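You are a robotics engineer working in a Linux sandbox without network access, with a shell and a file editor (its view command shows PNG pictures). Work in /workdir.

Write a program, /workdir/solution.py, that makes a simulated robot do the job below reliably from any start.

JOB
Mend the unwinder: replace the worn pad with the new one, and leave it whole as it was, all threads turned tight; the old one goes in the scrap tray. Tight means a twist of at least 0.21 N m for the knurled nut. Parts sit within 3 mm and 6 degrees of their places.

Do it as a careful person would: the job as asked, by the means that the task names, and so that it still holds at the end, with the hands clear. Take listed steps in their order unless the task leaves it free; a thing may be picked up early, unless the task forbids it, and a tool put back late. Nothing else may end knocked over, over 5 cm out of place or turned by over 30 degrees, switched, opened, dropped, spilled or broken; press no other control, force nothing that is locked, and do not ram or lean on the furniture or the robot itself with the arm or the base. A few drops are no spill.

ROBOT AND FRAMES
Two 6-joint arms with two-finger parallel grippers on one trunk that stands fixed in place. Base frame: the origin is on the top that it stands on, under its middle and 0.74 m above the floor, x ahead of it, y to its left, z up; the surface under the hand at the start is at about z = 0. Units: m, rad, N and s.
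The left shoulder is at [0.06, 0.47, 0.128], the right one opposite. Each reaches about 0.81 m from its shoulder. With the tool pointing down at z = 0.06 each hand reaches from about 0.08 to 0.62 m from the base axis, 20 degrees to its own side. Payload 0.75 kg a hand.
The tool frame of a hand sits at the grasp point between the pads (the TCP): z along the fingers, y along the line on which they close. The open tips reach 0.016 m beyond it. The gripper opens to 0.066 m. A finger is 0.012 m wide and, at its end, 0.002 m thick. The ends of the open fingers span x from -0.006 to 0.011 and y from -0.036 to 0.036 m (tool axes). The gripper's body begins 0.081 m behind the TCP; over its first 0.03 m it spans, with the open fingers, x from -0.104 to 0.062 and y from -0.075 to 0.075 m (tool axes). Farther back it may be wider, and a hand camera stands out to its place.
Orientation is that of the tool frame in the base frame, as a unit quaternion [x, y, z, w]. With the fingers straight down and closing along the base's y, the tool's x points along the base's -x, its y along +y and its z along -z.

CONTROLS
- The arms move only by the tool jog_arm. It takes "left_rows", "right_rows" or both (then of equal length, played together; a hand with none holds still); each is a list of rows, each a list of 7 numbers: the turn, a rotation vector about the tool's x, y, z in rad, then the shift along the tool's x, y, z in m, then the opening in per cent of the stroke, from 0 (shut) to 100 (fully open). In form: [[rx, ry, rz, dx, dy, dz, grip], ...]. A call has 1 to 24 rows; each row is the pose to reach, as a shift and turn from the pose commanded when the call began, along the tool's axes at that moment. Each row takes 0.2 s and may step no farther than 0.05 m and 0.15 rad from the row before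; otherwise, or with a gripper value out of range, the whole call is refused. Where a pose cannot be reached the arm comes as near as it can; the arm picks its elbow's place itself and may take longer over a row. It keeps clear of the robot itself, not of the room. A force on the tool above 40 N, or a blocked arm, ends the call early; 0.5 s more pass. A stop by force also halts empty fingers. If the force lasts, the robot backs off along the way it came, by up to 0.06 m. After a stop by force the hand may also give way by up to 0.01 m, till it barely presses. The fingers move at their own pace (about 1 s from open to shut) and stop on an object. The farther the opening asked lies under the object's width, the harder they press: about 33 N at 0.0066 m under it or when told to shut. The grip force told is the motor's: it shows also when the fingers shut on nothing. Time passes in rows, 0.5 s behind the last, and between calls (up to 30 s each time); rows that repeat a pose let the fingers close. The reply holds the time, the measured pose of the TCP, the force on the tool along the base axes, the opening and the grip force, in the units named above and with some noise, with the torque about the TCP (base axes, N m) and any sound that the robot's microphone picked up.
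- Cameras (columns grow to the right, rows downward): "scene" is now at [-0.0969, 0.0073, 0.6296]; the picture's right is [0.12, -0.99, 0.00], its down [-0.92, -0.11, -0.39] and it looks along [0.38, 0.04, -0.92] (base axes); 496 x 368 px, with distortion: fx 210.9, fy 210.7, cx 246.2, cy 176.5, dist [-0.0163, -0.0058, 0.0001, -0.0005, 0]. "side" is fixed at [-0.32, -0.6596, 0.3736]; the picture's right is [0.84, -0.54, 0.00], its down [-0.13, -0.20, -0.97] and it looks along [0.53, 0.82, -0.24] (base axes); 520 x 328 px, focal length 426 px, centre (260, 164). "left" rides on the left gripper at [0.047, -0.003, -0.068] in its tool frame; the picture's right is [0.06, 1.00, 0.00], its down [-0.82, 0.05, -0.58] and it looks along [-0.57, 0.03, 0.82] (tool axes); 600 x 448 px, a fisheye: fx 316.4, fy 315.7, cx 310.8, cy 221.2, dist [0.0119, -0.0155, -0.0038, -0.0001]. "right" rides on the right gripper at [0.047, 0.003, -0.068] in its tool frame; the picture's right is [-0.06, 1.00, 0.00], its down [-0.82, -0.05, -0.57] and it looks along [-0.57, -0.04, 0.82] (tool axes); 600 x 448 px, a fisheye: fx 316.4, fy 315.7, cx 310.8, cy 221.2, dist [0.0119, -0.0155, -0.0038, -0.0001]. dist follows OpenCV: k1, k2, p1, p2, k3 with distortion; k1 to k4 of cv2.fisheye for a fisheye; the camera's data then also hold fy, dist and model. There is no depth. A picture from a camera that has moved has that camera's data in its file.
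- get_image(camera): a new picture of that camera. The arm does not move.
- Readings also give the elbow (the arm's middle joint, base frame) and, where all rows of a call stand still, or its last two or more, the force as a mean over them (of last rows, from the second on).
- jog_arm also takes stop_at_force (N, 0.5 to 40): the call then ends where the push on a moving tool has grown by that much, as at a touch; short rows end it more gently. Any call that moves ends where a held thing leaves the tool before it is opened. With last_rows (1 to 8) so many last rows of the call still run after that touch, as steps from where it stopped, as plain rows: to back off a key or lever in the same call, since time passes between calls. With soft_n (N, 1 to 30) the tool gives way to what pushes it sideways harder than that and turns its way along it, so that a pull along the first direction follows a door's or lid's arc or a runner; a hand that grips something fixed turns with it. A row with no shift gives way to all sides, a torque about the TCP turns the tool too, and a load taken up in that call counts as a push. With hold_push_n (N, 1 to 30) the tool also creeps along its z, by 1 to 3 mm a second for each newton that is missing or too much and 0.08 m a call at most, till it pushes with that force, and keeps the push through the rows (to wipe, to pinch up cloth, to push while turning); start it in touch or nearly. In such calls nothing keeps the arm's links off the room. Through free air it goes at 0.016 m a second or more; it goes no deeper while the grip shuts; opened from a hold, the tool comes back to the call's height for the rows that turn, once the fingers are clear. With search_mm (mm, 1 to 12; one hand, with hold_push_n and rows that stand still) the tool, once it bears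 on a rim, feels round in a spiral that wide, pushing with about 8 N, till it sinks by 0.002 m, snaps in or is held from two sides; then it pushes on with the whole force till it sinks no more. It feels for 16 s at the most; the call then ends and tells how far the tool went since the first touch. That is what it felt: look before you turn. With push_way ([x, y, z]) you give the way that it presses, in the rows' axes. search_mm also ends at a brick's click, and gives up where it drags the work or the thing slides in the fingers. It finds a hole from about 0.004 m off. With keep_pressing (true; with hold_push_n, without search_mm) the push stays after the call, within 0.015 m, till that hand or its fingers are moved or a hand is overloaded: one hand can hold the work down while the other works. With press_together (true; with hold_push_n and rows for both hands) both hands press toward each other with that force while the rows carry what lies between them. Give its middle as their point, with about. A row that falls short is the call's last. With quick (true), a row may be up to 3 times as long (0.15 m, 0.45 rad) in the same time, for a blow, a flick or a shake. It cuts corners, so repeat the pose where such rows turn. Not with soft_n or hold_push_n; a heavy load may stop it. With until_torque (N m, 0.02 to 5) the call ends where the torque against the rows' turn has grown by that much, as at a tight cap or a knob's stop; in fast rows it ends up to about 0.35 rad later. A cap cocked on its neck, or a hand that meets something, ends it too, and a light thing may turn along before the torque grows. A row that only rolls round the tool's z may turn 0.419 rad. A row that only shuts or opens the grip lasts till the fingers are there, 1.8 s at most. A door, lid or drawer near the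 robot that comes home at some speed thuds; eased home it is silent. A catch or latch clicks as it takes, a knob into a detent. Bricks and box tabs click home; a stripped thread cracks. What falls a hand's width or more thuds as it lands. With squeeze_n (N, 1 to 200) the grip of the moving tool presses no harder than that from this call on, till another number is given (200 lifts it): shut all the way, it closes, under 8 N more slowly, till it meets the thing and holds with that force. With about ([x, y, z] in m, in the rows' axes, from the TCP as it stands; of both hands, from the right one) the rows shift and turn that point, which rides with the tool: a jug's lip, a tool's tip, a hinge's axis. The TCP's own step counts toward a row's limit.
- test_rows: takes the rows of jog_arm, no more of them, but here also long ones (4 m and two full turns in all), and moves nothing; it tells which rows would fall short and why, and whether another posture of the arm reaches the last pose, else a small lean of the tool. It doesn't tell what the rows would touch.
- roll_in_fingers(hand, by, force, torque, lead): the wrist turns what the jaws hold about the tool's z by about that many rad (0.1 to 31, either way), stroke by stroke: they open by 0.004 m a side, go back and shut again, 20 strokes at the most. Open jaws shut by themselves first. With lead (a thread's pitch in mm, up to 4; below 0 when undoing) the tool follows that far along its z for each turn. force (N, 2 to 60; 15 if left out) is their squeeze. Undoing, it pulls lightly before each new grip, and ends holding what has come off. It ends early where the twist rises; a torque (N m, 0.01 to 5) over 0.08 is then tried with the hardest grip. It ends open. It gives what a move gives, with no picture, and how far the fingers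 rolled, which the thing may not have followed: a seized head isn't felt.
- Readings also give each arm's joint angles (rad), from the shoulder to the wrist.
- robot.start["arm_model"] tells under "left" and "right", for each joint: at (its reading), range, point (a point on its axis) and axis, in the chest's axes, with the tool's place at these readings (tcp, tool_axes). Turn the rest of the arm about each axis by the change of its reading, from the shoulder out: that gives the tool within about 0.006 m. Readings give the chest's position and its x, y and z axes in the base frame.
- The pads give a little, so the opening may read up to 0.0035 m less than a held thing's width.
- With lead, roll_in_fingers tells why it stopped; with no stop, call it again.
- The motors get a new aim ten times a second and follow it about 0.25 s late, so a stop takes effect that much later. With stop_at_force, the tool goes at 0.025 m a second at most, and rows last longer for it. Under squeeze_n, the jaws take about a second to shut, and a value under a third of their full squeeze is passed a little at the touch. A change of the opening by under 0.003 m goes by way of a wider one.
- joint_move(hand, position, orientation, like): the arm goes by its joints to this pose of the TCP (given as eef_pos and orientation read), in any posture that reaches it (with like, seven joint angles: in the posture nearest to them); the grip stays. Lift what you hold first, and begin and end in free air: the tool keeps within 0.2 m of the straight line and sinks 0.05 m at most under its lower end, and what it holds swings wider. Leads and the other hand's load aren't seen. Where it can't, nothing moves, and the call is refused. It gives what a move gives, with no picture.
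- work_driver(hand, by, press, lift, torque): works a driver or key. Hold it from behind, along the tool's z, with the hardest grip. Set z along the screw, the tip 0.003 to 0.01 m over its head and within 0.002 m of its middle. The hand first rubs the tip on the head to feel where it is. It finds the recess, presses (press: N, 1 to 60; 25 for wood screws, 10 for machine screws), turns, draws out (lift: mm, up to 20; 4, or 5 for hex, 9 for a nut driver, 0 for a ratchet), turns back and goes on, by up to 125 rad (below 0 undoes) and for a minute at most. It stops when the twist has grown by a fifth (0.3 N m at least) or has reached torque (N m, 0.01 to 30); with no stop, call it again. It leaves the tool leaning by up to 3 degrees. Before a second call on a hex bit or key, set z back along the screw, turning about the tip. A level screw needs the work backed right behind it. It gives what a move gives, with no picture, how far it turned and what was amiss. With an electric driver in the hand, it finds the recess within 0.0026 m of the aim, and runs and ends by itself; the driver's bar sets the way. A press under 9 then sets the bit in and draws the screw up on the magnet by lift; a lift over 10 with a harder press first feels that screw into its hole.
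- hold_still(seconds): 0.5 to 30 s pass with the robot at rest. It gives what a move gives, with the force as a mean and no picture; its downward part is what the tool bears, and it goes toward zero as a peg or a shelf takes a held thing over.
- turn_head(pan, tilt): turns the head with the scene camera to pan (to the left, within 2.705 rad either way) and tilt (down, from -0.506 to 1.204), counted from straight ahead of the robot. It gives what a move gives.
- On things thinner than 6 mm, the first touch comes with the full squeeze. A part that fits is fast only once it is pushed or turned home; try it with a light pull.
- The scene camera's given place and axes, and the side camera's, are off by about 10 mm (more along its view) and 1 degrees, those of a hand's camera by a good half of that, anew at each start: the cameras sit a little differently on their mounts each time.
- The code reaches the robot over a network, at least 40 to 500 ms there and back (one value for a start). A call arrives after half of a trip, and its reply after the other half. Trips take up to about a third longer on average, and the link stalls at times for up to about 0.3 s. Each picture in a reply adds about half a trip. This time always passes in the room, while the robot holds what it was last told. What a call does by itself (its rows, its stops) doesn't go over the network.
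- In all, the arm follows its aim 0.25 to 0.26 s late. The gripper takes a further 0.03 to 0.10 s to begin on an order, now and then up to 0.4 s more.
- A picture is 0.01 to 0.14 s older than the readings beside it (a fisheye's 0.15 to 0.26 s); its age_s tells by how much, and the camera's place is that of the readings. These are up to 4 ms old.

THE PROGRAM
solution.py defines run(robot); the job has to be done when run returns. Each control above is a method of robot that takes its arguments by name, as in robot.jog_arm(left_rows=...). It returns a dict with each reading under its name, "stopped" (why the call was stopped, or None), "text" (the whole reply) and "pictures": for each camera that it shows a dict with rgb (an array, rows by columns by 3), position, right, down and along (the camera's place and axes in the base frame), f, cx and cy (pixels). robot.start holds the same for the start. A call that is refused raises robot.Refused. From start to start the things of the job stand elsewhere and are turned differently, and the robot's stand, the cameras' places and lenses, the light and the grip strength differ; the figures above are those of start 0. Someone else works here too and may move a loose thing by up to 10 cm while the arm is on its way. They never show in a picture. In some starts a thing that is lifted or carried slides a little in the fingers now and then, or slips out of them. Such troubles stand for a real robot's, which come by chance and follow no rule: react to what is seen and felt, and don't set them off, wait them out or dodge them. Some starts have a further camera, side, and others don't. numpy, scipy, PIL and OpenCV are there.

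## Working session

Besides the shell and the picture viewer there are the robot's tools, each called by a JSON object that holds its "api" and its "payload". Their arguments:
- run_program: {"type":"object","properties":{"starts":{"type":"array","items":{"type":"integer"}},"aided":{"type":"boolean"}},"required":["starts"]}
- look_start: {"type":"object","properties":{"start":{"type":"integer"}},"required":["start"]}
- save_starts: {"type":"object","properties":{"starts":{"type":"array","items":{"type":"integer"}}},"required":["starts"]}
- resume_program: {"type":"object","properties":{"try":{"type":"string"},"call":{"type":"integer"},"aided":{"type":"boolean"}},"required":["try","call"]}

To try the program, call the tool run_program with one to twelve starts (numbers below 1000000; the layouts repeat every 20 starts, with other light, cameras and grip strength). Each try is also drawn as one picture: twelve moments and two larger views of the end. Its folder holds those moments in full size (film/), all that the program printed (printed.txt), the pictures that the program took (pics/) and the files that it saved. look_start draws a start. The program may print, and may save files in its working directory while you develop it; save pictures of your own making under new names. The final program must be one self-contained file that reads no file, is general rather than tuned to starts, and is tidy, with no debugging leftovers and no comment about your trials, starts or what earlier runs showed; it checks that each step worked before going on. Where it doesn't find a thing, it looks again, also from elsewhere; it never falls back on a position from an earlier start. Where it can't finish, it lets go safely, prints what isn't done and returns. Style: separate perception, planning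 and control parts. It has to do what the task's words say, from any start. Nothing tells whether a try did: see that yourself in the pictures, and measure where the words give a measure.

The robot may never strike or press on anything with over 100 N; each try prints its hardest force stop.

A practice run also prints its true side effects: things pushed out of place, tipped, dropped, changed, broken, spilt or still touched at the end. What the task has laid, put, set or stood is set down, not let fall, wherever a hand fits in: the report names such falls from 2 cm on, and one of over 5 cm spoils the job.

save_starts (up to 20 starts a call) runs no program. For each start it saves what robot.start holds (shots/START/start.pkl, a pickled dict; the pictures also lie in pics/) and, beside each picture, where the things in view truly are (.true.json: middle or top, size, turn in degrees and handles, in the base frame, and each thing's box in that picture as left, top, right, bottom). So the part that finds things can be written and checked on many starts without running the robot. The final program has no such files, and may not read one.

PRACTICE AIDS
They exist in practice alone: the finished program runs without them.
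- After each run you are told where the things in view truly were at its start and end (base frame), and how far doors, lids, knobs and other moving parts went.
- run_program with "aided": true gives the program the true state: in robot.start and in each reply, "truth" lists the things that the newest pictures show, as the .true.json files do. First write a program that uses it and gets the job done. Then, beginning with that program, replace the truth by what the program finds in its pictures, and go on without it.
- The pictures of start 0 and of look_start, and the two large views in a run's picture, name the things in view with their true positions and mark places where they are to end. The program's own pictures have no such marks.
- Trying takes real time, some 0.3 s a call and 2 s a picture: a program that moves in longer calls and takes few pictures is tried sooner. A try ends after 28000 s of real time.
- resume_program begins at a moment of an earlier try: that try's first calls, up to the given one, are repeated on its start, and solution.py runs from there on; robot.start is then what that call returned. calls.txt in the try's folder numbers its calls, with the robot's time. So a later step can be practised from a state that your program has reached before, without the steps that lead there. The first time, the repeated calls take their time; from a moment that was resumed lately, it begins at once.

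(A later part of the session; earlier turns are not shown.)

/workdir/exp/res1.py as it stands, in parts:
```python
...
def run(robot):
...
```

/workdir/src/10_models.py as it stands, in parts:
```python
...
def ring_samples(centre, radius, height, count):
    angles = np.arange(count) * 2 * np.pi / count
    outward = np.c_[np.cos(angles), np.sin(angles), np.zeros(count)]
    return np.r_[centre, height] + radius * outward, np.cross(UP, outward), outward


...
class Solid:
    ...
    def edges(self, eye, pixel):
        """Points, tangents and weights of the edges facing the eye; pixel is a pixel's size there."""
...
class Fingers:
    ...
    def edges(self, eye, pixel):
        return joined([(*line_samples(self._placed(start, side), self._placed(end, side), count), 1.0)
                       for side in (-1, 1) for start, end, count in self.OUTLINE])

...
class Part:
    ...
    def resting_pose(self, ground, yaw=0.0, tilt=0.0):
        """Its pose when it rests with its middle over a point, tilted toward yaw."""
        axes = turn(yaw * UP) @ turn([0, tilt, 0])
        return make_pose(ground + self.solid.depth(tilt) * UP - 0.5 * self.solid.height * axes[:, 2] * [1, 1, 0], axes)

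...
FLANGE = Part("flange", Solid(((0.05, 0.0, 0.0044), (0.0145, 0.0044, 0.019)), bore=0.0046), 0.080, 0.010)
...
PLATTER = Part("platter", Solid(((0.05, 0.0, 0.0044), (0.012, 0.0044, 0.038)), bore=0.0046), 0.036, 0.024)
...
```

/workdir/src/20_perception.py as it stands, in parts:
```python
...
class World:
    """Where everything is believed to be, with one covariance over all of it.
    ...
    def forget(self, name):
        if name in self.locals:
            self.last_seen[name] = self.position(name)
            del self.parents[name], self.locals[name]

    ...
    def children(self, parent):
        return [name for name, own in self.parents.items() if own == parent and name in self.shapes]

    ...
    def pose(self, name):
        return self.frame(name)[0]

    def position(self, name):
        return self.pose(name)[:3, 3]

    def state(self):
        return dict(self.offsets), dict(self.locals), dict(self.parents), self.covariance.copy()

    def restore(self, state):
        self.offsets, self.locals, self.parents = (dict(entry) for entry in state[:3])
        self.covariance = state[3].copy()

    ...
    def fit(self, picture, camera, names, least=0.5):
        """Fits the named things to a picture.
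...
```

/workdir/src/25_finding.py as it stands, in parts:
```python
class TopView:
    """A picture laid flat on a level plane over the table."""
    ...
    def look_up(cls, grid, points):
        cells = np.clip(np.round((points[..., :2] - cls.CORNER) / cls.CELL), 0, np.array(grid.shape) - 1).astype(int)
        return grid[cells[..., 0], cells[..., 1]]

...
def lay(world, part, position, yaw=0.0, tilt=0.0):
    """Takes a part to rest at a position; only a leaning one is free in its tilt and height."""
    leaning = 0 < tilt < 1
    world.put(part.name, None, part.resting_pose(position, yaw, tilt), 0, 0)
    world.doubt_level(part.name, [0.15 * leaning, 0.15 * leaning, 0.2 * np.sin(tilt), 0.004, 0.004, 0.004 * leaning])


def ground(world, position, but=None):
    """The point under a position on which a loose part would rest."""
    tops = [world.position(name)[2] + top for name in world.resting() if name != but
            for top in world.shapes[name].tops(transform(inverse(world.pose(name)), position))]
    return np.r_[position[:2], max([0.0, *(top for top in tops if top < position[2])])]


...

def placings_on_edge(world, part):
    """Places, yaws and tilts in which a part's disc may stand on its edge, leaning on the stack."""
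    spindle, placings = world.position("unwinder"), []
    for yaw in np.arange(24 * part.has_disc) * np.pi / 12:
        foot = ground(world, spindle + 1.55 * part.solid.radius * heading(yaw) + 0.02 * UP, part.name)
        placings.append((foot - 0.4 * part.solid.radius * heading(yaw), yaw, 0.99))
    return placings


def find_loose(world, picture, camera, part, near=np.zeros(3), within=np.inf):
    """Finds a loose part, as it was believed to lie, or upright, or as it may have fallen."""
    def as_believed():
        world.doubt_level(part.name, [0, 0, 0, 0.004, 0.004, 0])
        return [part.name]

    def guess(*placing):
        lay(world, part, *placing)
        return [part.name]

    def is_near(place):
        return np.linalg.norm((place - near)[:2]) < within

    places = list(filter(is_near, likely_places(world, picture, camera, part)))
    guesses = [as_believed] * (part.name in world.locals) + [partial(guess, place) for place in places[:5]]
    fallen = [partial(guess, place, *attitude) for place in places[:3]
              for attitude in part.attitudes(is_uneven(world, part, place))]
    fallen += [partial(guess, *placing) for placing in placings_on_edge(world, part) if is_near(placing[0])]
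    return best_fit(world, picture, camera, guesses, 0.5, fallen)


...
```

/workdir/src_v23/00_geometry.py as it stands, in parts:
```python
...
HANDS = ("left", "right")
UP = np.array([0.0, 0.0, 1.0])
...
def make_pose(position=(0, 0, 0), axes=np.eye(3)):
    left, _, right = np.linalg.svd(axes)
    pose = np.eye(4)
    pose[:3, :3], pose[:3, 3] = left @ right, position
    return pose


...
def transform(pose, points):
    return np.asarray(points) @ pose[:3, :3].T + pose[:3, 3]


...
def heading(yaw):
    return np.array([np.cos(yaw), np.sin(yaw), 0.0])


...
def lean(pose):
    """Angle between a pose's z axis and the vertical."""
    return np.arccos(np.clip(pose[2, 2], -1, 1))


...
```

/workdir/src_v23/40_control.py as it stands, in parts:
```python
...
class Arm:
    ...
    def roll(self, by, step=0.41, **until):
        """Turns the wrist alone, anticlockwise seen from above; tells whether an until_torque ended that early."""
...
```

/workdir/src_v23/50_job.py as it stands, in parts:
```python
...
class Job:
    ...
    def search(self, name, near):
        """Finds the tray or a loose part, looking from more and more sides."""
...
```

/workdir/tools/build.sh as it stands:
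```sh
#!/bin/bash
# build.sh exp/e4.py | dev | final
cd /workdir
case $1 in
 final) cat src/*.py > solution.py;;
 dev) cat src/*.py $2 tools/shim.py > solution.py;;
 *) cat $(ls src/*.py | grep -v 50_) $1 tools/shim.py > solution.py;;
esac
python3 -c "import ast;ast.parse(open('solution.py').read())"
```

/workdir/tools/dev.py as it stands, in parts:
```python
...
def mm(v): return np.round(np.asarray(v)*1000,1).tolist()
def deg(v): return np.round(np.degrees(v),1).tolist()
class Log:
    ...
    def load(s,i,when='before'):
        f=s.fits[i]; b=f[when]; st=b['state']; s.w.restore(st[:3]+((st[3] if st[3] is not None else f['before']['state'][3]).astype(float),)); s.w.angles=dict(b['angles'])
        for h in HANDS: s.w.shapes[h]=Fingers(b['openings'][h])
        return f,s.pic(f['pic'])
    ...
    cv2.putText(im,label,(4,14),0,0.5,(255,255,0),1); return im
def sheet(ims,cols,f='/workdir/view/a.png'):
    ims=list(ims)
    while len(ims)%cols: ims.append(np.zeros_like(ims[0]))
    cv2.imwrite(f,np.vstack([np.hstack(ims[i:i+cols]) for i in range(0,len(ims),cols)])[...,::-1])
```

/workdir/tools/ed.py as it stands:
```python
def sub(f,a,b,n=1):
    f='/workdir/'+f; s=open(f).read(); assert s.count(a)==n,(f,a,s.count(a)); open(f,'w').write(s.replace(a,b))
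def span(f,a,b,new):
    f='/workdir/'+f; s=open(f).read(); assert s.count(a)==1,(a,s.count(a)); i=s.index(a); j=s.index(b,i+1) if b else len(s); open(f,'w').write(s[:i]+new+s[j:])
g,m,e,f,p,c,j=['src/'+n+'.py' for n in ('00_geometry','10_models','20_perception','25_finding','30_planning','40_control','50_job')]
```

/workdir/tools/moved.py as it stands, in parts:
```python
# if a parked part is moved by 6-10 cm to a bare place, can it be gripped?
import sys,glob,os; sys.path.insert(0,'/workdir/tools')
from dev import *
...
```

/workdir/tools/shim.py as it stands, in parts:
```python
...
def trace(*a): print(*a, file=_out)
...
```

{"api": "resume_program", "payload": {"try": "035_start120", "call": 403, "aided": true}}

```text
start 120: the program ran to its end; ended at 849 s after 91 calls; force stops 0; side effects: none; picture: runs/036_start120/film.png
truly, at the start (base frame, m): new pad middle [0.171, 0.25, 0.005], turned 139.0 degrees; spool platter middle [0.14, 0.05, 0.055], turned -90.0 degrees; sticker roll middle [0.14, 0.05, 0.06], turned -90.0 degrees; top flange middle [0.14, 0.05, 0.089], turned -90.0 degrees; spacer sleeve middle [0.14, 0.05, 0.108], turned -90.0 degrees; knurled nut middle [0.14, 0.05, 0.125], turned -90.0 degrees; pad tray top [0.19, -0.22, 0.004], turned -90.0 degrees; unwinder leaflet middle [0.403, 0.018, 0.133], turned -86.0 degrees; scrap tray middle [0.19, -0.22, 0.013], turned -90.0 degrees
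truly, at the end (base frame, m): new pad middle [0.14, 0.05, 0.031], turned 175.0 degrees; spool platter middle [0.14, 0.05, 0.055], turned -81.0 degrees; sticker roll middle [0.14, 0.05, 0.06], turned -94.0 degrees; top flange middle [0.14, 0.05, 0.09], turned -99.0 degrees; spacer sleeve middle [0.275, 0.356, 0.009], turned -36.0 degrees; knurled nut middle [0.048, 0.197, 0.009], turned 42.0 degrees; worn pad middle [0.19, -0.219, 0.009], turned -171.0 degrees; pad tray top [0.191, -0.222, 0.004], turned -90.0 degrees; scrap tray middle [0.191, -0.222, 0.013], turned -90.0 degrees; unwinder leaflet middle [0.403, 0.018, 0.133], turned -86.0 degrees
scene 0.8921998247151621 True
left 0.7504302925989673
right 0.8463114754098361
Trying again: the flange lay askew in the fingers.
flange is on
```

```bash
cd /workdir && python3 - <<'E'
import re
t=open('runs/036_start120/trace.txt').read().split('\n')
i=[k for k,l in enumerate(t) if l.startswith('== recover')][0]
j=[k for k,l in enumerate(t) if l.startswith('== start_on_spindle') and k>i][0]
for l in t[i:j]:
    if l.startswith('    f') and float(re.search(r'share ([\d.]+)',l)[1])<0.4: continue
    print(l[:160])
E
```

```text
== recover flange 
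#21 picture p9 left
    f17 p9 left unwinder+++ share 0.87 moved 2.2 0.2
#22 picture p10 right
    f28 p10 right unwinder+++ share 0.81 moved 0.1 0.0
== search flange 
#23 t=726.7  right 21 at [219.9, -471.8, 313.2] yaw 0.2 lean 1.8 open 66.0 F [-3.7, 1.1, -6.9] Mz -0.05
#24 t=728.1  right 4 at [217.6, -472.1, 316.6] yaw 0.3 lean 1.5 open 66.0 F [-0.6, -1.4, 1.4] Mz 0.1
#25 t=731.1  left 12 at [121.7, 135.1, 170.7] yaw -79.3 lean 5.8 open 66.0 F [-0.2, 0.5, 0.0] Mz 0.0
#26 picture p11 left
    f39 p11 left flange share 0.88 moved 10.9 5.5 mid [199.5, 54.0, 49.2] tilt [49.9, 3.9] true ([197.0, 59.0, 47.0], 61)
    f40 p11 left flange share 0.87 moved 7.7 9.3 mid [199.3, 62.2, 47.9] tilt [49.8, 3.7] true ([197.0, 59.0, 47.0], 61)
    f52 p11 left flange share 0.52 moved 23.0 2.0 mid [94.9, 35.7, 45.3] tilt [-46.3, -9.1] true ([197.0, 59.0, 47.0], 61)
    f58 p11 left flange share 0.55 moved 19.3 10.7 mid [149.1, -7.0, 51.4] tilt [9.8, -51.0] true ([197.0, 59.0, 47.0], 61)
== pick_up flange unwinder
#27 t=736.1  left 3 at [121.1, 131.5, 169.3] yaw -79.9 lean 6.2 open 47.1 F [0.4, -4.4, -0.7] Mz 0.07
#28 t=740.8  left 20 at [204.4, 56.4, 146.4] yaw 4.9 lean 0.5 open 47.1 F [-1.6, 7.2, -3.0] Mz 0.0
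#29 picture p12 left
    f63 p12 left flange share 0.93 moved 1.5 0.2 mid [199.4, 54.7, 49.5] tilt [49.8, 4.0] true ([197.0, 59.0, 47.0], 61)
#30 t=742.9  left 5 at [202.6, 52.1, 120.1] yaw 4.4 lean 0.2 open 47.1 F [-0.1, -1.1, 0.3] Mz 0.02
#31 picture p13 left
    f64 p13 left flange share 0.91 moved 0.9 0.1 mid [198.9, 54.5, 49.5] tilt [49.9, 4.0] true ([197.0, 59.0, 47.0], 61)
#32 t=744.5  left 4 at [202.4, 53.3, 116.4] yaw 4.4 lean 0.2 open 47.1 F [-1.4, 0.6, -0.4] Mz 0.02
#33 t=745.9  left 4 at [203.9, 54.9, 116.4] yaw 4.8 lean 0.4 open 47.1 F [-0.4, 2.5, -1.9] Mz 0.04
#34 t=748.9  left 12 at [201.9, 54.1, 67.4] yaw 4.4 lean 0.3 open 47.1 F [-0.1, -2.3, 0.2] Mz 0.16
#35 picture p14 left
    f65 p14 left flange share 0.82 moved 1.7 0.2 mid [198.6, 53.3, 49.5] tilt [49.9, 4.0] true ([197.0, 59.0, 47.0], 61)
#36 t=750.7  left 4 at [203.2, 53.8, 66.8] yaw 4.4 lean 0.6 open 47.1 F [1.8, -2.6, -0.2] Mz -0.03
#37 t=752.3  left 3 at [203.3, 53.5, 66.8] yaw 4.4 lean 0.7 open 27.8 F [1.4, -1.4, 0.4] Mz -0.01
#38 t=754.3  left 7 at [203.4, 55.8, 91.6] yaw 4.4 lean 0.5 open 27.8 F [-2.0, 4.6, -2.6] Mz -0.07
#39 picture p15 left
    f66 p15 left flange share 0.85 moved 0.3 0.5 mid [199.0, 55.1, 74.5] tilt [49.8, 4.3] true ([197.0, 60.0, 72.0], 61)
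== park flange
#40 picture p16 scene
#41 t=758.7  left 15 at [195.4, 211.2, 70.9] yaw -3.9 lean 53.2 open 27.8 F [0.6, 1.6, -2.7] Mz 0.01
#42 picture p17 left
    f67 p17 left flange share 0.86 moved 0.1 0.0 mid [206.5, 210.2, 57.1] tilt [7.4, 0.0] true ([206.0, 218.0, 56.0], 7)
#43 t=760.7  left 6 at [192.8, 209.1, 42.8] yaw -3.8 lean 52.7 open 27.8 F [-0.9, -2.6, -5.6] Mz 0.0
#44 t=762.7  left 7 at [193.2, 208.0, 30.2] yaw -4.0 lean 53.1 open 27.8 F [-0.2, 0.7, -3.1] Mz -0.02
#45 t=764.1  left 3 at [193.1, 208.3, 30.0] yaw -4.0 lean 53.1 open 39.5 F [0.7, 1.4, -3.8] Mz 0.01
#46 t=766.1  left 7 at [193.3, 205.0, 78.8] yaw -3.6 lean 53.1 open 39.5 F [0.4, 3.5, 1.8] Mz -0.06
#47 picture p18 left
    f68 p18 left flange share 0.67 moved 1.8 0.7 mid [202.5, 208.5, 9.5] tilt [0.0, 0.0] true ([204.0, 216.0, 10.0], 0)
    f69 p18 left flange share 0.65 moved 9.6 0.8 mid [206.5, 209.0, 9.5] tilt [0.0, 0.0] true ([204.0, 216.0, 10.0], 0)
!! Mishap the flange lay askew in the fingers
== recover flange
#48 t=768.9  left 4 at [193.6, 205.9, 85.3] yaw -3.5 lean 52.4 open 39.5 F [0.0, 2.6, 2.0] Mz 0.04
== search flange 
#49 t=773.5  left 20 at [158.7, 287.8, 166.6] yaw -61.3 lean 5.5 open 39.5 F [-1.8, -1.1, -1.4] Mz 0.08
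#50 picture p19 left
    f70 p19 left flange share 0.84 moved 7.3 0.8 mid [209.3, 210.3, 9.5] tilt [0.0, 0.0] true ([204.0, 216.0, 10.0], 0)
== pick_up flange unwinder
#51 t=775.4  left 3 at [160.7, 287.7, 164.3] yaw -61.1 lean 5.0 open 46.7 F [0.9, -3.1, -1.2] Mz 0.13
#52 t=777.8  left 9 at [212.5, 208.8, 106.4] yaw -60.2 lean 0.5 open 46.7 F [-2.0, 4.1, -3.5] Mz -0.1
#53 picture p20 left
    f71 p20 left flange share 0.92 moved 2.0 0.2 mid [209.7, 211.2, 9.5] tilt [0.0, 0.0] true ([204.0, 216.0, 10.0], 0)
#54 t=780.5  left 8 at [209.5, 206.1, 50.3] yaw -60.8 lean 0.3 open 46.7 F [-2.8, 3.1, -1.5] Mz 0.03
#55 picture p21 left
    f72 p21 left flange share 0.81 moved 1.1 0.2 mid [208.8, 211.2, 9.5] tilt [0.0, 0.0] true ([204.0, 216.0, 10.0], 0)
#56 t=782.1  left 4 at [211.5, 206.2, 47.4] yaw -60.5 lean 1.4 open 46.7 F [0.5, -1.4, 0.1] Mz 0.04
#57 t=783.5  left 4 at [210.9, 207.7, 44.8] yaw -60.0 lean 1.5 open 46.7 F [-0.4, 0.1, -1.0] Mz 0.0
#58 t=785.4  left 6 at [209.5, 208.8, 26.3] yaw -60.2 lean 0.4 open 46.7 F [0.0, 2.1, -1.4] Mz -0.01
#59 picture p22 left
    f73 p22 left flange share 0.65 moved 0.5 0.1 mid [208.7, 211.3, 9.5] tilt [0.0, 0.0] true ([204.0, 216.0, 10.0], 0)
#60 t=787.0  left 4 at [211.2, 208.2, 26.7] yaw -60.3 lean 0.2 open 46.7 F [1.1, 1.6, -0.9] Mz -0.09
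#61 t=789.0  left 3 at [211.4, 207.9, 27.2] yaw -60.3 lean 0.2 open 28.7 F [-0.5, 1.9, -0.2] Mz -0.03
#62 t=791.0  left 7 at [211.5, 207.8, 52.8] yaw -60.0 lean 0.2 open 28.7 F [1.6, 0.6, -1.1] Mz -0.09
#63 picture p23 left
    f74 p23 left flange share 0.68 moved 0.4 0.3 mid [209.4, 211.1, 35.2] tilt [0.1, 0.5] true ([204.0, 216.0, 35.0], 0)
    f75 p23 left flange share 0.67 moved 1.2 0.3 mid [209.4, 211.1, 35.2] tilt [0.1, 0.5] true ([204.0, 216.0, 35.0], 0)
    f76 p23 left flange share 0.67 moved 7.1 0.3 mid [209.4, 211.1, 35.2] tilt [0.1, 0.6] true ([204.0, 216.0, 35.0], 0)
    f77 p23 left flange share 0.65 moved 2.8 11.4 mid [209.4, 210.9, 35.4] tilt [-0.0, 0.1] true ([204.0, 216.0, 35.0], 0)
    f78 p23 left flange share 0.69 moved 7.4 11.5 mid [209.4, 211.0, 35.3] tilt [0.0, 0.3] true ([204.0, 216.0, 35.0], 0)
    f79 p23 left flange share 0.68 moved 2.1 11.2 mid [209.4, 211.2, 35.2] tilt [0.1, 0.6] true ([204.0, 216.0, 35.0], 0)
```

View /workdir/runs/036_start120/film.png

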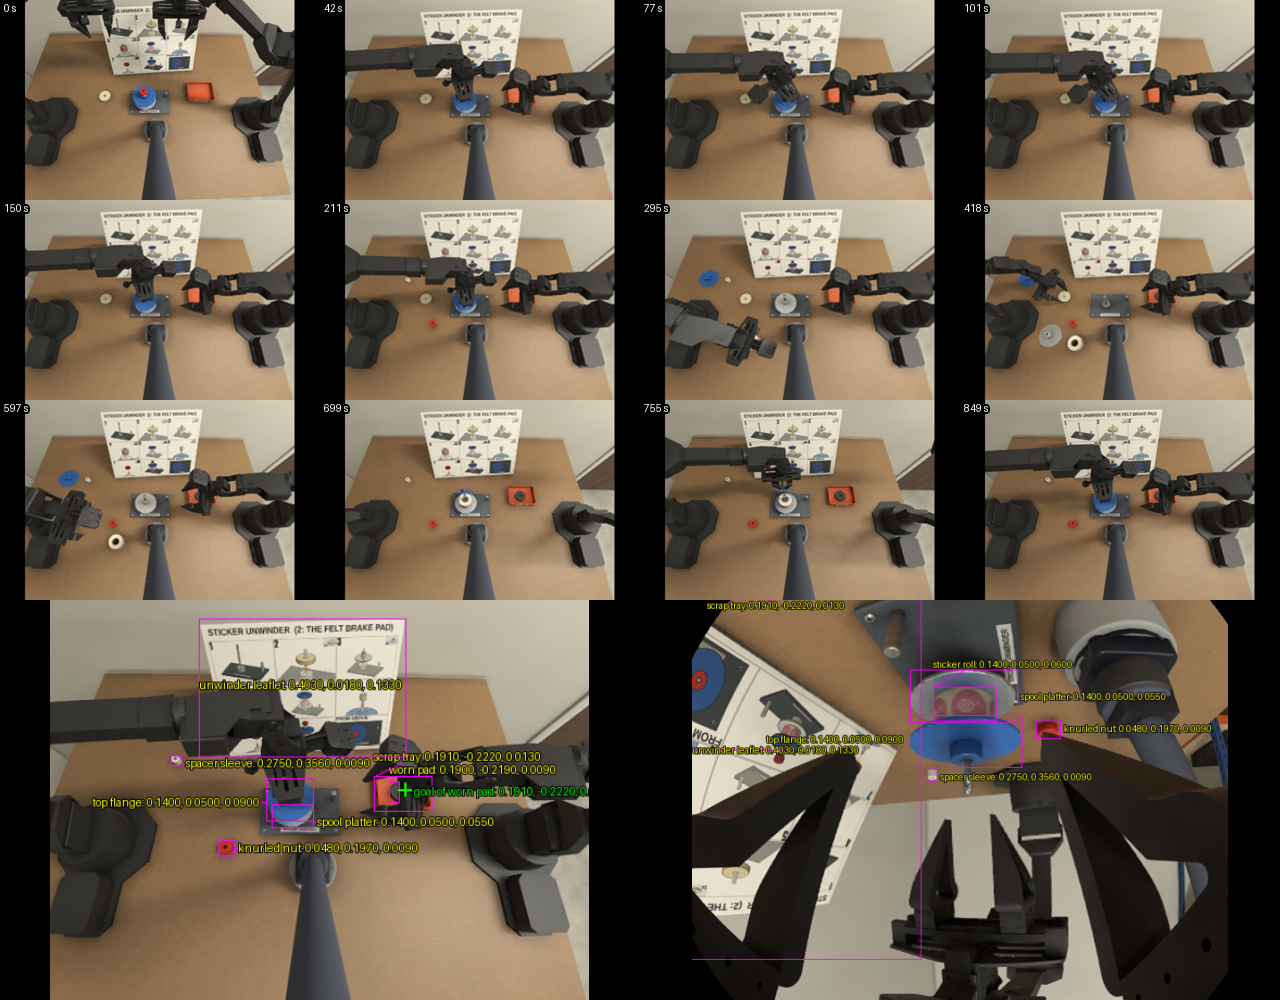

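```bash
cd /workdir && cat > /tmp/t4.py <<'E'
import sys,os; sys.path.insert(0,'/workdir/tools')
from dev import *
from multiprocessing import Pool
def one(run):
    L=Log(run); w=L.w; out=[]; seen=set(); rng=np.random.default_rng(1)
    for i,f in enumerate(L.fits):
        if f['pic'] in seen or f['pic'] is None: continue
        seen.add(f['pic'])
        if f['names'][0] in HANDS: continue
        f,pic=L.load(i,'before')
        if 'unwinder' not in w.locals or w.parents.get('flange')=='unwinder': continue
        cam=f['camera']
        if cam in HANDS and (w.children(cam) or w.position(cam)[2]<0.14 or w.position(cam)[2]>0.19): continue
        if rng.random()>(0.12 if cam in HANDS else 0.5): continue
        part=FLANGE if w.parents.get('platter')=='unwinder' else PLATTER
        w.forget(part.name); st=w.state(); best=(0,)
        for pl in placings_on_edge(w,part)[::2]:
            w.restore(st); lay(w,part,*pl); s=w.fit(pic,cam,[part.name],0.01)
            if s>best[0]:
                e=w.edges(pic,cam,[part.name]); best=(round(s,2),0 if e is None else len(e.points),round(lean(w.pose(part.name)),2))
        out.append((run[4:],f['pic'],cam,part.name,*best))
    return out
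runs=['033_start237','033_start239','033_start244','033_start247','032_start234','032_start243']
with Pool(2) as p: R=sum(p.map(one,runs),[])
for cam in (False,True):
  for n in ('flange','platter'):
    A=sorted([r for r in R if (r[2]=='scene')==cam and r[3]==n],key=lambda r:-r[4]); print('scene' if cam else 'hand',n,len(A),[(float(r[4]),*map(float,r[5:])) for r in A[:8]])
E
time OMP_NUM_THREADS=1 OPENBLAS_NUM_THREADS=1 timeout 400 python3 /tmp/t4.py
```

```text
hand flange 16 [(1.0, 18.0, 0.91), (0.73, 25.0, 0.99), (0.69, 125.0, 0.94), (0.68, 125.0, 0.93), (0.66, 107.0, 0.94), (0.51, 49.0, 0.9), (0.5, 34.0, 0.86), (0.47, 48.0, 0.92)]
hand platter 10 [(0.52, 113.0, 1.19), (0.45, 129.0, 0.93), (0.45, 48.0, 0.68), (0.41, 163.0, 1.12), (0.4, 105.0, 1.19), (0.29, 115.0, 0.88), (0.26, 46.0, 0.88), (0.26, 67.0, 1.06)]
scene flange 0 []
scene platter 0 []
real	0m22.204s
user	0m38.593s
sys	0m1.538s
```

```bash
cd /workdir && python3 - <<'E'
import sys; sys.path.insert(0,'tools')
from ed import *
span(f,'def placings_on_edge(','def find_loose(','''def placings_on_edge(world, picture, camera):
    """Places, yaws and tilts in which the flange seems to stand on its edge, leaning on the roll."""
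    eye, spindle, placings = world.position(World.CAMERAS[camera]), world.position("unwinder"), []
    likeness, radius = TopView(world, picture, camera, 0.0).likeness(FLANGE.name), FLANGE.solid.radius
    for yaw in np.arange(24) * np.pi / 12:
        foot = ground(world, spindle + 1.55 * radius * heading(yaw) + 0.02 * UP, FLANGE.name)
        placing = foot - 0.4 * radius * heading(yaw), yaw, 0.99
        face = transform(FLANGE.resting_pose(*placing), ring_samples([0, 0], 0.7 * radius, 0.004, 24)[0])
        if np.mean(TopView.look_up(likeness, eye + (face - eye) * eye[2] / (eye[2] - face[:, 2:])) > 0.2) > 0.5:
            placings.append(placing)
    return placings


''')
sub(f,'''    fallen += [partial(guess, *placing) for placing in placings_on_edge(world, part) if is_near(placing[0])]
''','''    if part is FLANGE:
        fallen += [partial(guess, *placing) for placing in placings_on_edge(world, picture, camera) if is_near(placing[0])]
''')
E
cat > /tmp/t5.py <<'E'
import sys,os; sys.path.insert(0,'/workdir/tools')
from dev import *
L=Log('036_start120'); w=L.w; seen=set()
for i,f in enumerate(L.fits):
    if f['pic'] in seen or f['pic'] not in (4,9,10,11,12,13,14) or f['names'][0] in HANDS: continue
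    seen.add(f['pic']); f,pic=L.load(i,'after' if f['names'][0]=='unwinder' else 'before'); w.forget('flange')
    pl=placings_on_edge(w,pic,f['camera']); ok=find_loose(w,pic,f['camera'],FLANGE,w.position('unwinder'),0.16)
    print(f['pic'],f['camera'],[int(np.degrees(q[1])) for q in pl],ok, ok and (mm(transform(w.pose('flange'),0.0095*UP)),deg(lean(w.pose('flange')))))
E
python3 /tmp/t5.py
cat > /tmp/t4.py <<'E'
import sys,os; sys.path.insert(0,'/workdir/tools')
from dev import *
from multiprocessing import Pool
def one(run):
    L=Log(run); w=L.w; out=[]; seen=set()
    for i,f in enumerate(L.fits):
        if f['pic'] in seen or f['pic'] is None or f['names'][0] in HANDS: continue
        seen.add(f['pic']); f,pic=L.load(i,'before')
        if 'flange' not in w.locals or w.parents['flange'] in HANDS: continue
        cam=f['camera']
        if cam in HANDS and (w.children(cam) or (w.parents['flange'] and f['pic']%4)): continue
        where=w.parents['flange']; w.forget('flange'); st=w.state(); best=0; pls=placings_on_edge(w,pic,cam)
        for pl in pls:
            w.restore(st); lay(w,FLANGE,*pl); best=max(best,w.fit(pic,cam,['flange'],0.01))
        out.append((run[4:],f['pic'],cam,where,len(pls),round(float(best),2)))
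    return out
runs=['033_start237','033_start239','033_start244','033_start247','032_start234','032_start243']
with Pool(2) as p: R=sum(p.map(one,runs),[])
for where in (None,'unwinder'):
    A=sorted([r for r in R if r[3]==where],key=lambda r:-r[5]); print(where,len(A),sum(r[4]>0 for r in A),A[:6])
E
time OMP_NUM_THREADS=1 OPENBLAS_NUM_THREADS=1 timeout 400 python3 /tmp/t4.py
```

```text
4 scene [0, 14, 29] True ([196.1, 63.4, 46.7], 59.7)
9 left [] False False
10 right [] False False
11 left [0] True ([199.5, 54.0, 49.2], 60.8)
12 left [0, 14, 29, 45, 330, 344] True ([198.9, 52.1, 48.3], 60.8)
13 left [0, 14, 29, 330, 344] True ([198.7, 51.8, 48.2], 60.8)
14 left [14] True ([197.6, 58.0, 47.3], 61.1)
None 522 0 [('start237', 52, 'left', None, 0, 0.0), ('start237', 53, 'left', None, 0, 0.0), ('start237', 54, 'left', None, 0, 0.0), ('start237', 55, 'left', None, 0, 0.0), ('start237', 57, 'right', None, 0, 0.0), ('start237', 60, 'left', None, 0, 0.0)]
unwinder 145 106 [('start234', 220, 'left', 'unwinder', 3, 0.97), ('start244', 8, 'right', 'unwinder', 7, 0.73), ('start239', 8, 'right', 'unwinder', 5, 0.7), ('start244', 16, 'right', 'unwinder', 6, 0.7), ('start244', 20, 'left', 'unwinder', 3, 0.7), ('start243', 224, 'left', 'unwinder', 2, 0.68)]
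real	0m54.807s
user	1m34.530s
sys	0m1.747s
```

```bash
cd /workdir && python3 - <<'E'
import sys; sys.path.insert(0,'tools')
from ed import *
span(f,'def placings_on_edge(','def find_loose(','''def placings_on_edge(world, picture, camera):
    """Places, yaws and tilts in which the flange seems to stand on its edge, leaning on the roll."""
    def blue_share(pose):
        face = transform(pose, ring_samples([0, 0], 0.7 * radius, 0.004, 24)[0])
        return np.mean(TopView.look_up(blue, eye + (face - eye) * eye[2] / (eye[2] - face[:, 2:])))

    eye, spindle, radius = world.position(World.CAMERAS[camera]), world.position("unwinder"), FLANGE.solid.radius
    blue = TopView(world, picture, camera, 0.0).likeness(FLANGE.name) > 0.2
    least = max(0.5, blue_share(make_pose(spindle + FLANGE.seat * UP)) + 0.2)  # or it rather sits on the spindle
    placings = []
    for yaw in np.arange(24) * np.pi / 12:
        foot = ground(world, spindle + 1.55 * radius * heading(yaw) + 0.02 * UP, FLANGE.name)
        placings.append((foot - 0.4 * radius * heading(yaw), yaw, 0.99))
    return [placing for placing in placings if blue_share(FLANGE.resting_pose(*placing)) > least]


''')
E
python3 /tmp/t5.py; time OMP_NUM_THREADS=1 OPENBLAS_NUM_THREADS=1 timeout 400 python3 /tmp/t4.py | cut -c1-420
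```

```text
4 scene [0, 14, 29] True ([196.1, 63.4, 46.7], 59.7)
9 left [] False False
10 right [] False False
11 left [0] True ([199.5, 54.0, 49.2], 60.8)
12 left [0, 14, 29, 45, 330, 344] True ([198.9, 52.1, 48.3], 60.8)
13 left [0, 14, 29, 330, 344] True ([198.7, 51.8, 48.2], 60.8)
14 left [14] True ([197.6, 58.0, 47.3], 61.1)
None 522 0 [('start237', 52, 'left', None, 0, 0.0), ('start237', 53, 'left', None, 0, 0.0), ('start237', 54, 'left', None, 0, 0.0), ('start237', 55, 'left', None, 0, 0.0), ('start237', 57, 'right', None, 0, 0.0), ('start237', 60, 'left', None, 0, 0.0)]
unwinder 145 11 [('start234', 220, 'left', 'unwinder', 1, 0.9), ('start234', 256, 'left', 'unwinder', 1, 0.6), ('start244', 20, 'left', 'unwinder', 2, 0.58), ('start243', 252, 'left', 'unwinder', 1, 0.49), ('start243', 256, 'left', 'unwinder', 1, 0.49), ('start244', 260, 'left', 'unwinder', 1, 0.43)]
real	0m29.590s
user	0m53.612s
sys	0m2.409s
```

```bash
cd /workdir && tools/build.sh final && cp -r src src_v24 && diff final_v23.txt solution.py; grep -c -E "_LOG|trace\(\*|pickle|practice" solution.py; OMP_NUM_THREADS=1 python3 tools/fake.py 0 3 | cut -c1-160
```

```text
347a348,352
>     @property
>     def has_disc(self):
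>         """Whether it is gripped by a hub that stands on a wider disc."""
>         return self.solid.radius > self.width / 2
> 
841a847,862
> def placings_on_edge(world, picture, camera):
>     """Places, yaws and tilts in which the flange seems to stand on its edge, leaning on the roll."""
>     def blue_share(pose):
>         face = transform(pose, ring_samples([0, 0], 0.7 * radius, 0.004, 24)[0])
>         return np.mean(TopView.look_up(blue, eye + (face - eye) * eye[2] / (eye[2] - face[:, 2:])))
> 
>     eye, spindle, radius = world.position(World.CAMERAS[camera]), world.position("unwinder"), FLANGE.solid.radius
>     blue = TopView(world, picture, camera, 0.0).likeness(FLANGE.name) > 0.2
>     least = max(0.5, blue_share(make_pose(spindle + FLANGE.seat * UP)) + 0.2)  # or it rather sits on the spindle
>     placings = []
>     for yaw in np.arange(24) * np.pi / 12:
>         foot = ground(world, spindle + 1.55 * radius * heading(yaw) + 0.02 * UP, FLANGE.name)
>         placings.append((foot - 0.4 * radius * heading(yaw), yaw, 0.99))
>     return [placing for placing in placings if blue_share(FLANGE.resting_pose(*placing)) > least]
> 
> 
852c873,876
<     places = [place for place in likely_places(world, picture, camera, part) if np.linalg.norm((place - near)[:2]) < within]
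---
>     def is_near(place):
>         return np.linalg.norm((place - near)[:2]) < within
> 
>     places = list(filter(is_near, likely_places(world, picture, camera, part)))
855a880,881
>     if part is FLANGE:
>         fallen += [partial(guess, *placing) for placing in placings_on_edge(world, picture, camera) if is_near(placing[0])]
965c991
<     if lean(pose) > 0.7:
---
>     if lean(pose) > 0.7 and not part.has_disc:
1098c1124
<         if tilt > 0.7 and part.solid.radius > part.width / 2:
---
>         if tilt > 1.2 and part.has_disc:
0
0 l[28 35] l[ 5 20] l[38 35] l[30 45] l[43 49] T[0.0, 0.0]0/5.5/72.0 r[ 19 -21]14 l-57 l0 l0 * l0 l0 l0 2.7
3 r[ 25 -22] r[ 12 -23] r[ 36 -31] r[  5 -17] r[ 34 -45] T[8.0, -8.0]-34/0.6/7.1 r[ 22 -34] l-11 r0 r0 r0 r0 r0 1.6
```

{"api": "run_program", "payload": {"starts": [130,131,132,133,134,135,136,137,138,139], "aided": false}}

```text
start 130: the program ran to its end; ended at 953 s after 519 calls; force stops 0; side effects: none; picture: runs/037_start130/film.png
truly, at the start (base frame, m): new pad middle [0.128, 0.22, 0.005], turned 93.0 degrees; spool platter middle [0.24, 0.05, 0.055], turned -90.0 degrees; sticker roll middle [0.24, 0.05, 0.06], turned -90.0 degrees; top flange middle [0.24, 0.05, 0.089], turned -90.0 degrees; spacer sleeve middle [0.24, 0.05, 0.108], turned -90.0 degrees; knurled nut middle [0.24, 0.05, 0.125], turned -90.0 degrees; pad tray top [0.29, -0.22, 0.004], turned -90.0 degrees; scrap tray middle [0.29, -0.22, 0.013], turned -90.0 degrees; unwinder leaflet middle [0.495, 0.186, 0.133], turned -81.0 degrees
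truly, at the end (base frame, m): new pad middle [0.24, 0.049, 0.031], turned 132.0 degrees; spool platter middle [0.24, 0.049, 0.055], turned -95.0 degrees; sticker roll middle [0.241, 0.049, 0.06], turned -85.0 degrees; top flange middle [0.24, 0.049, 0.089], turned -103.0 degrees; spacer sleeve middle [0.24, 0.049, 0.108], turned -91.0 degrees; knurled nut middle [0.24, 0.05, 0.125], turned 35.0 degrees; worn pad middle [0.291, -0.219, 0.009], turned -165.0 degrees; pad tray top [0.29, -0.22, 0.004], turned -90.0 degrees; scrap tray middle [0.29, -0.22, 0.013], turned -90.0 degrees
Trying again: the flange is no longer under the hand.
The nut is tight, at about 0.40 N m.
The unwinder is mended, and the worn pad is in the scrap tray.

start 131: the program ran to its end; ended at 1033 s after 514 calls; force stops 0; side effects: none; picture: runs/037_start131/film.png
truly, at the start (base frame, m): new pad middle [0.095, 0.258, 0.005], turned 84.0 degrees; spool platter middle [0.14, 0.05, 0.055], turned -90.0 degrees; sticker roll middle [0.14, 0.05, 0.06], turned -90.0 degrees; top flange middle [0.14, 0.05, 0.089], turned -90.0 degrees; spacer sleeve middle [0.14, 0.05, 0.108], turned -90.0 degrees; knurled nut middle [0.14, 0.05, 0.125], turned -90.0 degrees; pad tray top [0.19, -0.22, 0.004], turned -90.0 degrees; unwinder leaflet middle [0.442, 0.175, 0.133], turned -96.0 degrees; scrap tray middle [0.19, -0.22, 0.013], turned -90.0 degrees
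truly, at the end (base frame, m): new pad middle [0.14, 0.049, 0.031], turned 145.0 degrees; spool platter middle [0.14, 0.05, 0.055], turned -92.0 degrees; sticker roll middle [0.14, 0.05, 0.06], turned -92.0 degrees; top flange middle [0.14, 0.051, 0.089], turned -88.0 degrees; spacer sleeve middle [0.14, 0.049, 0.108], turned -89.0 degrees; knurled nut middle [0.14, 0.05, 0.125], turned 19.0 degrees; worn pad middle [0.192, -0.22, 0.009], turned -171.0 degrees; pad tray top [0.19, -0.219, 0.004], turned -90.0 degrees; scrap tray middle [0.19, -0.219, 0.013], turned -90.0 degrees; unwinder leaflet middle [0.442, 0.175, 0.133], turned -96.0 degrees
The nut is tight, at about 0.40 N m.
The unwinder is mended, and the worn pad is in the scrap tray.

start 132: the program ran to its end; ended at 893 s after 499 calls; force stops 0; side effects: none; picture: runs/037_start132/film.png
truly, at the start (base frame, m): new pad middle [0.189, 0.238, 0.005], turned -89.0 degrees; spool platter middle [0.19, 0.0, 0.055], turned -90.0 degrees; sticker roll middle [0.19, 0.0, 0.06], turned -90.0 degrees; top flange middle [0.19, 0.0, 0.089], turned -90.0 degrees; spacer sleeve middle [0.19, 0.0, 0.108], turned -90.0 degrees; knurled nut middle [0.19, 0.0, 0.125], turned -90.0 degrees; pad tray top [0.24, -0.27, 0.004], turned -90.0 degrees; unwinder leaflet middle [0.481, 0.059, 0.133], turned -86.0 degrees; scrap tray middle [0.24, -0.27, 0.013], turned -90.0 degrees
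truly, at the end (base frame, m): new pad middle [0.19, 0.001, 0.031], turned -68.0 degrees; spool platter middle [0.19, 0.0, 0.055], turned -90.0 degrees; sticker roll middle [0.19, 0.0, 0.06], turned -89.0 degrees; top flange middle [0.19, -0.001, 0.089], turned -89.0 degrees; spacer sleeve middle [0.19, 0.0, 0.108], turned -90.0 degrees; knurled nut middle [0.19, 0.0, 0.125], turned 27.0 degrees; worn pad middle [0.239, -0.269, 0.009], turned -165.0 degrees; pad tray top [0.24, -0.27, 0.004], turned -90.0 degrees; scrap tray middle [0.24, -0.27, 0.013], turned -90.0 degrees
The nut is tight, at about 0.35 N m.
The unwinder is mended, and the worn pad is in the scrap tray.

start 133: the program ran to its end; ended at 871 s after 516 calls; force stops 0; side effects: none; picture: runs/037_start133/film.png
truly, at the start (base frame, m): new pad middle [0.033, 0.165, 0.005], turned 26.0 degrees; spool platter middle [0.24, 0.05, 0.055], turned -90.0 degrees; sticker roll middle [0.24, 0.05, 0.06], turned -90.0 degrees; top flange middle [0.24, 0.05, 0.089], turned -90.0 degrees; spacer sleeve middle [0.24, 0.05, 0.108], turned -90.0 degrees; knurled nut middle [0.24, 0.05, 0.125], turned -90.0 degrees; pad tray top [0.29, -0.22, 0.004], turned -90.0 degrees; unwinder leaflet middle [0.497, 0.151, 0.133], turned -106.0 degrees; scrap tray middle [0.29, -0.22, 0.013], turned -90.0 degrees
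truly, at the end (base frame, m): new pad middle [0.24, 0.049, 0.031], turned 67.0 degrees; spool platter middle [0.24, 0.049, 0.055], turned -101.0 degrees; sticker roll middle [0.241, 0.049, 0.06], turned -85.0 degrees; top flange middle [0.24, 0.049, 0.089], turned -95.0 degrees; spacer sleeve middle [0.24, 0.05, 0.108], turned -97.0 degrees; knurled nut middle [0.24, 0.05, 0.125], turned 25.0 degrees; worn pad middle [0.29, -0.217, 0.009], turned -162.0 degrees; pad tray top [0.29, -0.22, 0.004], turned -90.0 degrees; scrap tray middle [0.29, -0.22, 0.013], turned -90.0 degrees
The nut is tight, at about 0.39 N m.
The unwinder is mended, and the worn pad is in the scrap tray.

start 134: the program ran to its end; ended at 1066 s after 546 calls; force stops 0; side effects: none; picture: runs/037_start134/film.png
truly, at the start (base frame, m): new pad middle [0.104, 0.179, 0.005], turned -51.0 degrees; spool platter middle [0.14, 0.05, 0.055], turned -90.0 degrees; sticker roll middle [0.14, 0.05, 0.06], turned -90.0 degrees; top flange middle [0.14, 0.05, 0.089], turned -90.0 degrees; spacer sleeve middle [0.14, 0.05, 0.108], turned -90.0 degrees; knurled nut middle [0.14, 0.05, 0.125], turned -90.0 degrees; pad tray top [0.19, -0.22, 0.004], turned -90.0 degrees; unwinder leaflet middle [0.355, 0.21, 0.133], turned -94.0 degrees; scrap tray middle [0.19, -0.22, 0.013], turned -90.0 degrees
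truly, at the end (base frame, m): new pad middle [0.14, 0.049, 0.031], turned -37.0 degrees; spool platter middle [0.14, 0.05, 0.055], turned -89.0 degrees; sticker roll middle [0.14, 0.051, 0.06], turned -93.0 degrees; top flange middle [0.14, 0.05, 0.089], turned -88.0 degrees; spacer sleeve middle [0.14, 0.049, 0.108], turned -79.0 degrees; knurled nut middle [0.14, 0.05, 0.125], turned 18.0 degrees; worn pad middle [0.189, -0.217, 0.009], turned -171.0 degrees; pad tray top [0.19, -0.22, 0.004], turned -90.0 degrees; unwinder leaflet middle [0.355, 0.21, 0.133], turned -94.0 degrees; scrap tray middle [0.19, -0.22, 0.013], turned -90.0 degrees
Trying again: the sleeve is no longer under the hand.
The nut is tight, at about 0.40 N m.
The unwinder is mended, and the worn pad is in the scrap tray.

start 135: the program ran to its end; ended at 847 s after 504 calls; force stops 0; side effects: none; picture: runs/037_start135/film.png
truly, at the start (base frame, m): new pad middle [0.282, 0.169, 0.005], turned 85.0 degrees; spool platter middle [0.34, 0.05, 0.055], turned -90.0 degrees; sticker roll middle [0.34, 0.05, 0.06], turned -90.0 degrees; top flange middle [0.34, 0.05, 0.089], turned -90.0 degrees; spacer sleeve middle [0.34, 0.05, 0.108], turned -90.0 degrees; knurled nut middle [0.34, 0.05, 0.125], turned -90.0 degrees; pad tray top [0.39, -0.22, 0.004], turned -90.0 degrees; scrap tray middle [0.39, -0.22, 0.013], turned -90.0 degrees; unwinder leaflet middle [0.605, 0.163, 0.133], turned -100.0 degrees
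truly, at the end (base frame, m): new pad middle [0.34, 0.05, 0.031], turned 88.0 degrees; spool platter middle [0.34, 0.05, 0.055], turned -91.0 degrees; sticker roll middle [0.34, 0.049, 0.06], turned -91.0 degrees; top flange middle [0.34, 0.051, 0.089], turned -91.0 degrees; spacer sleeve middle [0.34, 0.049, 0.108], turned -91.0 degrees; knurled nut middle [0.34, 0.05, 0.125], turned 15.0 degrees; worn pad middle [0.39, -0.22, 0.009], turned -151.0 degrees; pad tray top [0.39, -0.22, 0.004], turned -90.0 degrees; scrap tray middle [0.39, -0.22, 0.013], turned -90.0 degrees
The nut is tight, at about 0.39 N m.
The unwinder is mended, and the worn pad is in the scrap tray.

start 136: the program ran to its end; ended at 950 s after 512 calls; force stops 0; side effects: none; picture: runs/037_start136/film.png
truly, at the start (base frame, m): new pad middle [0.175, 0.139, 0.005], turned -52.0 degrees; spool platter middle [0.34, 0.05, 0.055], turned -90.0 degrees; sticker roll middle [0.34, 0.05, 0.06], turned -90.0 degrees; top flange middle [0.34, 0.05, 0.089], turned -90.0 degrees; spacer sleeve middle [0.34, 0.05, 0.108], turned -90.0 degrees; knurled nut middle [0.34, 0.05, 0.125], turned -90.0 degrees; pad tray top [0.39, -0.22, 0.004], turned -90.0 degrees; unwinder leaflet middle [0.516, 0.122, 0.133], turned -94.0 degrees; scrap tray middle [0.39, -0.22, 0.013], turned -90.0 degrees
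truly, at the end (base frame, m): new pad middle [0.34, 0.049, 0.031], turned -33.0 degrees; spool platter middle [0.34, 0.05, 0.055], turned -91.0 degrees; sticker roll middle [0.341, 0.05, 0.06], turned -91.0 degrees; top flange middle [0.34, 0.05, 0.089], turned -91.0 degrees; spacer sleeve middle [0.339, 0.05, 0.108], turned -91.0 degrees; knurled nut middle [0.34, 0.05, 0.125], turned 0.0 degrees; worn pad middle [0.393, -0.217, 0.009], turned -151.0 degrees; pad tray top [0.391, -0.22, 0.004], turned -90.0 degrees; scrap tray middle [0.391, -0.22, 0.013], turned -90.0 degrees
Trying again: the sleeve does not sit in its place.
The nut is tight, at about 0.38 N m.
The unwinder is mended, and the worn pad is in the scrap tray.

start 137: the program ran to its end; ended at 1045 s after 553 calls; force stops 0; side effects: none; picture: runs/037_start137/film.png
truly, at the start (base frame, m): new pad middle [0.152, 0.191, 0.005], turned 129.0 degrees; spool platter middle [0.14, 0.05, 0.055], turned -90.0 degrees; sticker roll middle [0.14, 0.05, 0.06], turned -90.0 degrees; top flange middle [0.14, 0.05, 0.089], turned -90.0 degrees; spacer sleeve middle [0.14, 0.05, 0.108], turned -90.0 degrees; knurled nut middle [0.14, 0.05, 0.125], turned -90.0 degrees; pad tray top [0.19, -0.22, 0.004], turned -90.0 degrees; unwinder leaflet middle [0.438, -0.024, 0.133], turned -80.0 degrees; scrap tray middle [0.19, -0.22, 0.013], turned -90.0 degrees
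truly, at the end (base frame, m): new pad middle [0.14, 0.05, 0.031], turned 133.0 degrees; spool platter middle [0.14, 0.05, 0.055], turned -80.0 degrees; sticker roll middle [0.141, 0.05, 0.06], turned -89.0 degrees; top flange middle [0.14, 0.049, 0.089], turned -86.0 degrees; spacer sleeve middle [0.14, 0.05, 0.108], turned -87.0 degrees; knurled nut middle [0.14, 0.05, 0.125], turned 8.0 degrees; worn pad middle [0.19, -0.22, 0.009], turned 174.0 degrees; pad tray top [0.19, -0.22, 0.004], turned -90.0 degrees; scrap tray middle [0.19, -0.22, 0.013], turned -90.0 degrees
Trying again: the nut is no longer under the hand.
The nut is tight, at about 0.37 N m.
The unwinder is mended, and the worn pad is in the scrap tray.

start 138: the program ran to its end; ended at 931 s after 492 calls; force stops 0; side effects: none; picture: runs/037_start138/film.png
truly, at the start (base frame, m): new pad middle [0.149, 0.061, 0.005], turned -139.0 degrees; spool platter middle [0.24, 0.05, 0.055], turned -90.0 degrees; sticker roll middle [0.24, 0.05, 0.06], turned -90.0 degrees; top flange middle [0.24, 0.05, 0.089], turned -90.0 degrees; spacer sleeve middle [0.24, 0.05, 0.108], turned -90.0 degrees; knurled nut middle [0.24, 0.05, 0.125], turned -90.0 degrees; pad tray top [0.29, -0.22, 0.004], turned -90.0 degrees; scrap tray middle [0.29, -0.22, 0.013], turned -90.0 degrees; unwinder leaflet middle [0.489, 0.046, 0.133], turned -80.0 degrees
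truly, at the end (base frame, m): new pad middle [0.24, 0.049, 0.031], turned -164.0 degrees; spool platter middle [0.24, 0.049, 0.055], turned -103.0 degrees; sticker roll middle [0.241, 0.049, 0.06], turned -84.0 degrees; top flange middle [0.24, 0.05, 0.089], turned -91.0 degrees; spacer sleeve middle [0.24, 0.049, 0.108], turned -90.0 degrees; knurled nut middle [0.24, 0.05, 0.125], turned 33.0 degrees; worn pad middle [0.292, -0.219, 0.009], turned -163.0 degrees; pad tray top [0.29, -0.219, 0.004], turned -90.0 degrees; scrap tray middle [0.29, -0.219, 0.013], turned -90.0 degrees
The nut is tight, at about 0.38 N m.
The unwinder is mended, and the worn pad is in the scrap tray.

start 139: the program ran to its end; ended at 836 s after 513 calls; force stops 0; side effects: none; picture: runs/037_start139/film.png
truly, at the start (base frame, m): new pad middle [0.171, 0.131, 0.005], turned -106.0 degrees; spool platter middle [0.19, 0.0, 0.055], turned -90.0 degrees; sticker roll middle [0.19, 0.0, 0.06], turned -90.0 degrees; top flange middle [0.19, 0.0, 0.089], turned -90.0 degrees; spacer sleeve middle [0.19, 0.0, 0.108], turned -90.0 degrees; knurled nut middle [0.19, 0.0, 0.125], turned -90.0 degrees; pad tray top [0.24, -0.27, 0.004], turned -90.0 degrees; unwinder leaflet middle [0.474, 0.011, 0.133], turned -96.0 degrees; scrap tray middle [0.24, -0.27, 0.013], turned -90.0 degrees
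truly, at the end (base frame, m): new pad middle [0.191, 0.0, 0.031], turned -90.0 degrees; spool platter middle [0.19, 0.0, 0.055], turned -90.0 degrees; sticker roll middle [0.19, -0.002, 0.06], turned -90.0 degrees; top flange middle [0.19, -0.001, 0.089], turned -90.0 degrees; spacer sleeve middle [0.19, -0.001, 0.108], turned -78.0 degrees; knurled nut middle [0.19, 0.0, 0.125], turned 30.0 degrees; worn pad middle [0.239, -0.268, 0.009], turned -165.0 degrees; pad tray top [0.241, -0.27, 0.004], turned -90.0 degrees; scrap tray middle [0.241, -0.27, 0.013], turned -90.0 degrees
The nut is tight, at about 0.36 N m.
The unwinder is mended, and the worn pad is in the scrap tray.
```

```bash
cd /workdir && cmp solution.py runs/037_start139/solution.py && echo "same file as tested" && python3 - <<'E'
import cv2,glob,json,numpy as np
ims=[]
for s in range(130,140):
    d=f'runs/037_start{s}/pics/'
    f=sorted(glob.glob(d+'*_scene.png'))[-1]; im=cv2.imread(f); h,w=im.shape[:2]
    im=cv2.resize(im[50:230,170:400],None,fx=1.35,fy=1.35,interpolation=cv2.INTER_CUBIC); cv2.putText(im,str(s),(4,16),0,0.6,(0,0,255),2); ims.append(im)
cv2.imwrite('view/a.png',np.vstack([np.hstack(ims[:5]),np.hstack(ims[5:])]))
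for s in (136,135):
    fs=sorted(glob.glob(f'runs/037_start{s}/pics/*.png')); print(s,len(fs),' '.join(x.split('/')[-1][:-4] for x in fs[-52:]))
E
```

```text
same file as tested
136 168 380_left 382_left 386_left 390_left 393_left 394_right 398_left 399_right 401_left 402_right 404_left 405_right 409_left 410_right 414_right 417_left 419_left 424_left 428_left 431_left 432_right 435_left 436_right 439_left 440_right 442_left 443_right 447_right 450_left 453_left 455_left 460_left 464_left 466_left 467_right 472_left 473_right 476_left 477_right 483_left 484_right 486_right 492_right 501_right 508_right 515_right 521_right 528_right 536_right 559_right 562_right 565_scene
135 173 378_left 384_left 388_left 390_left 391_right 395_left 396_right 401_left 402_right 404_left 405_right 407_left 408_right 412_right 415_left 417_left 422_left 428_left 430_left 431_right 436_left 437_right 445_left 447_right 449_left 450_right 455_right 458_left 460_left 463_left 468_left 470_left 471_right 474_left 475_right 477_left 478_right 480_left 481_right 486_left 487_right 489_right 496_right 501_right 507_right 513_right 523_right 530_right 536_right 549_right 552_right 555_scene
```

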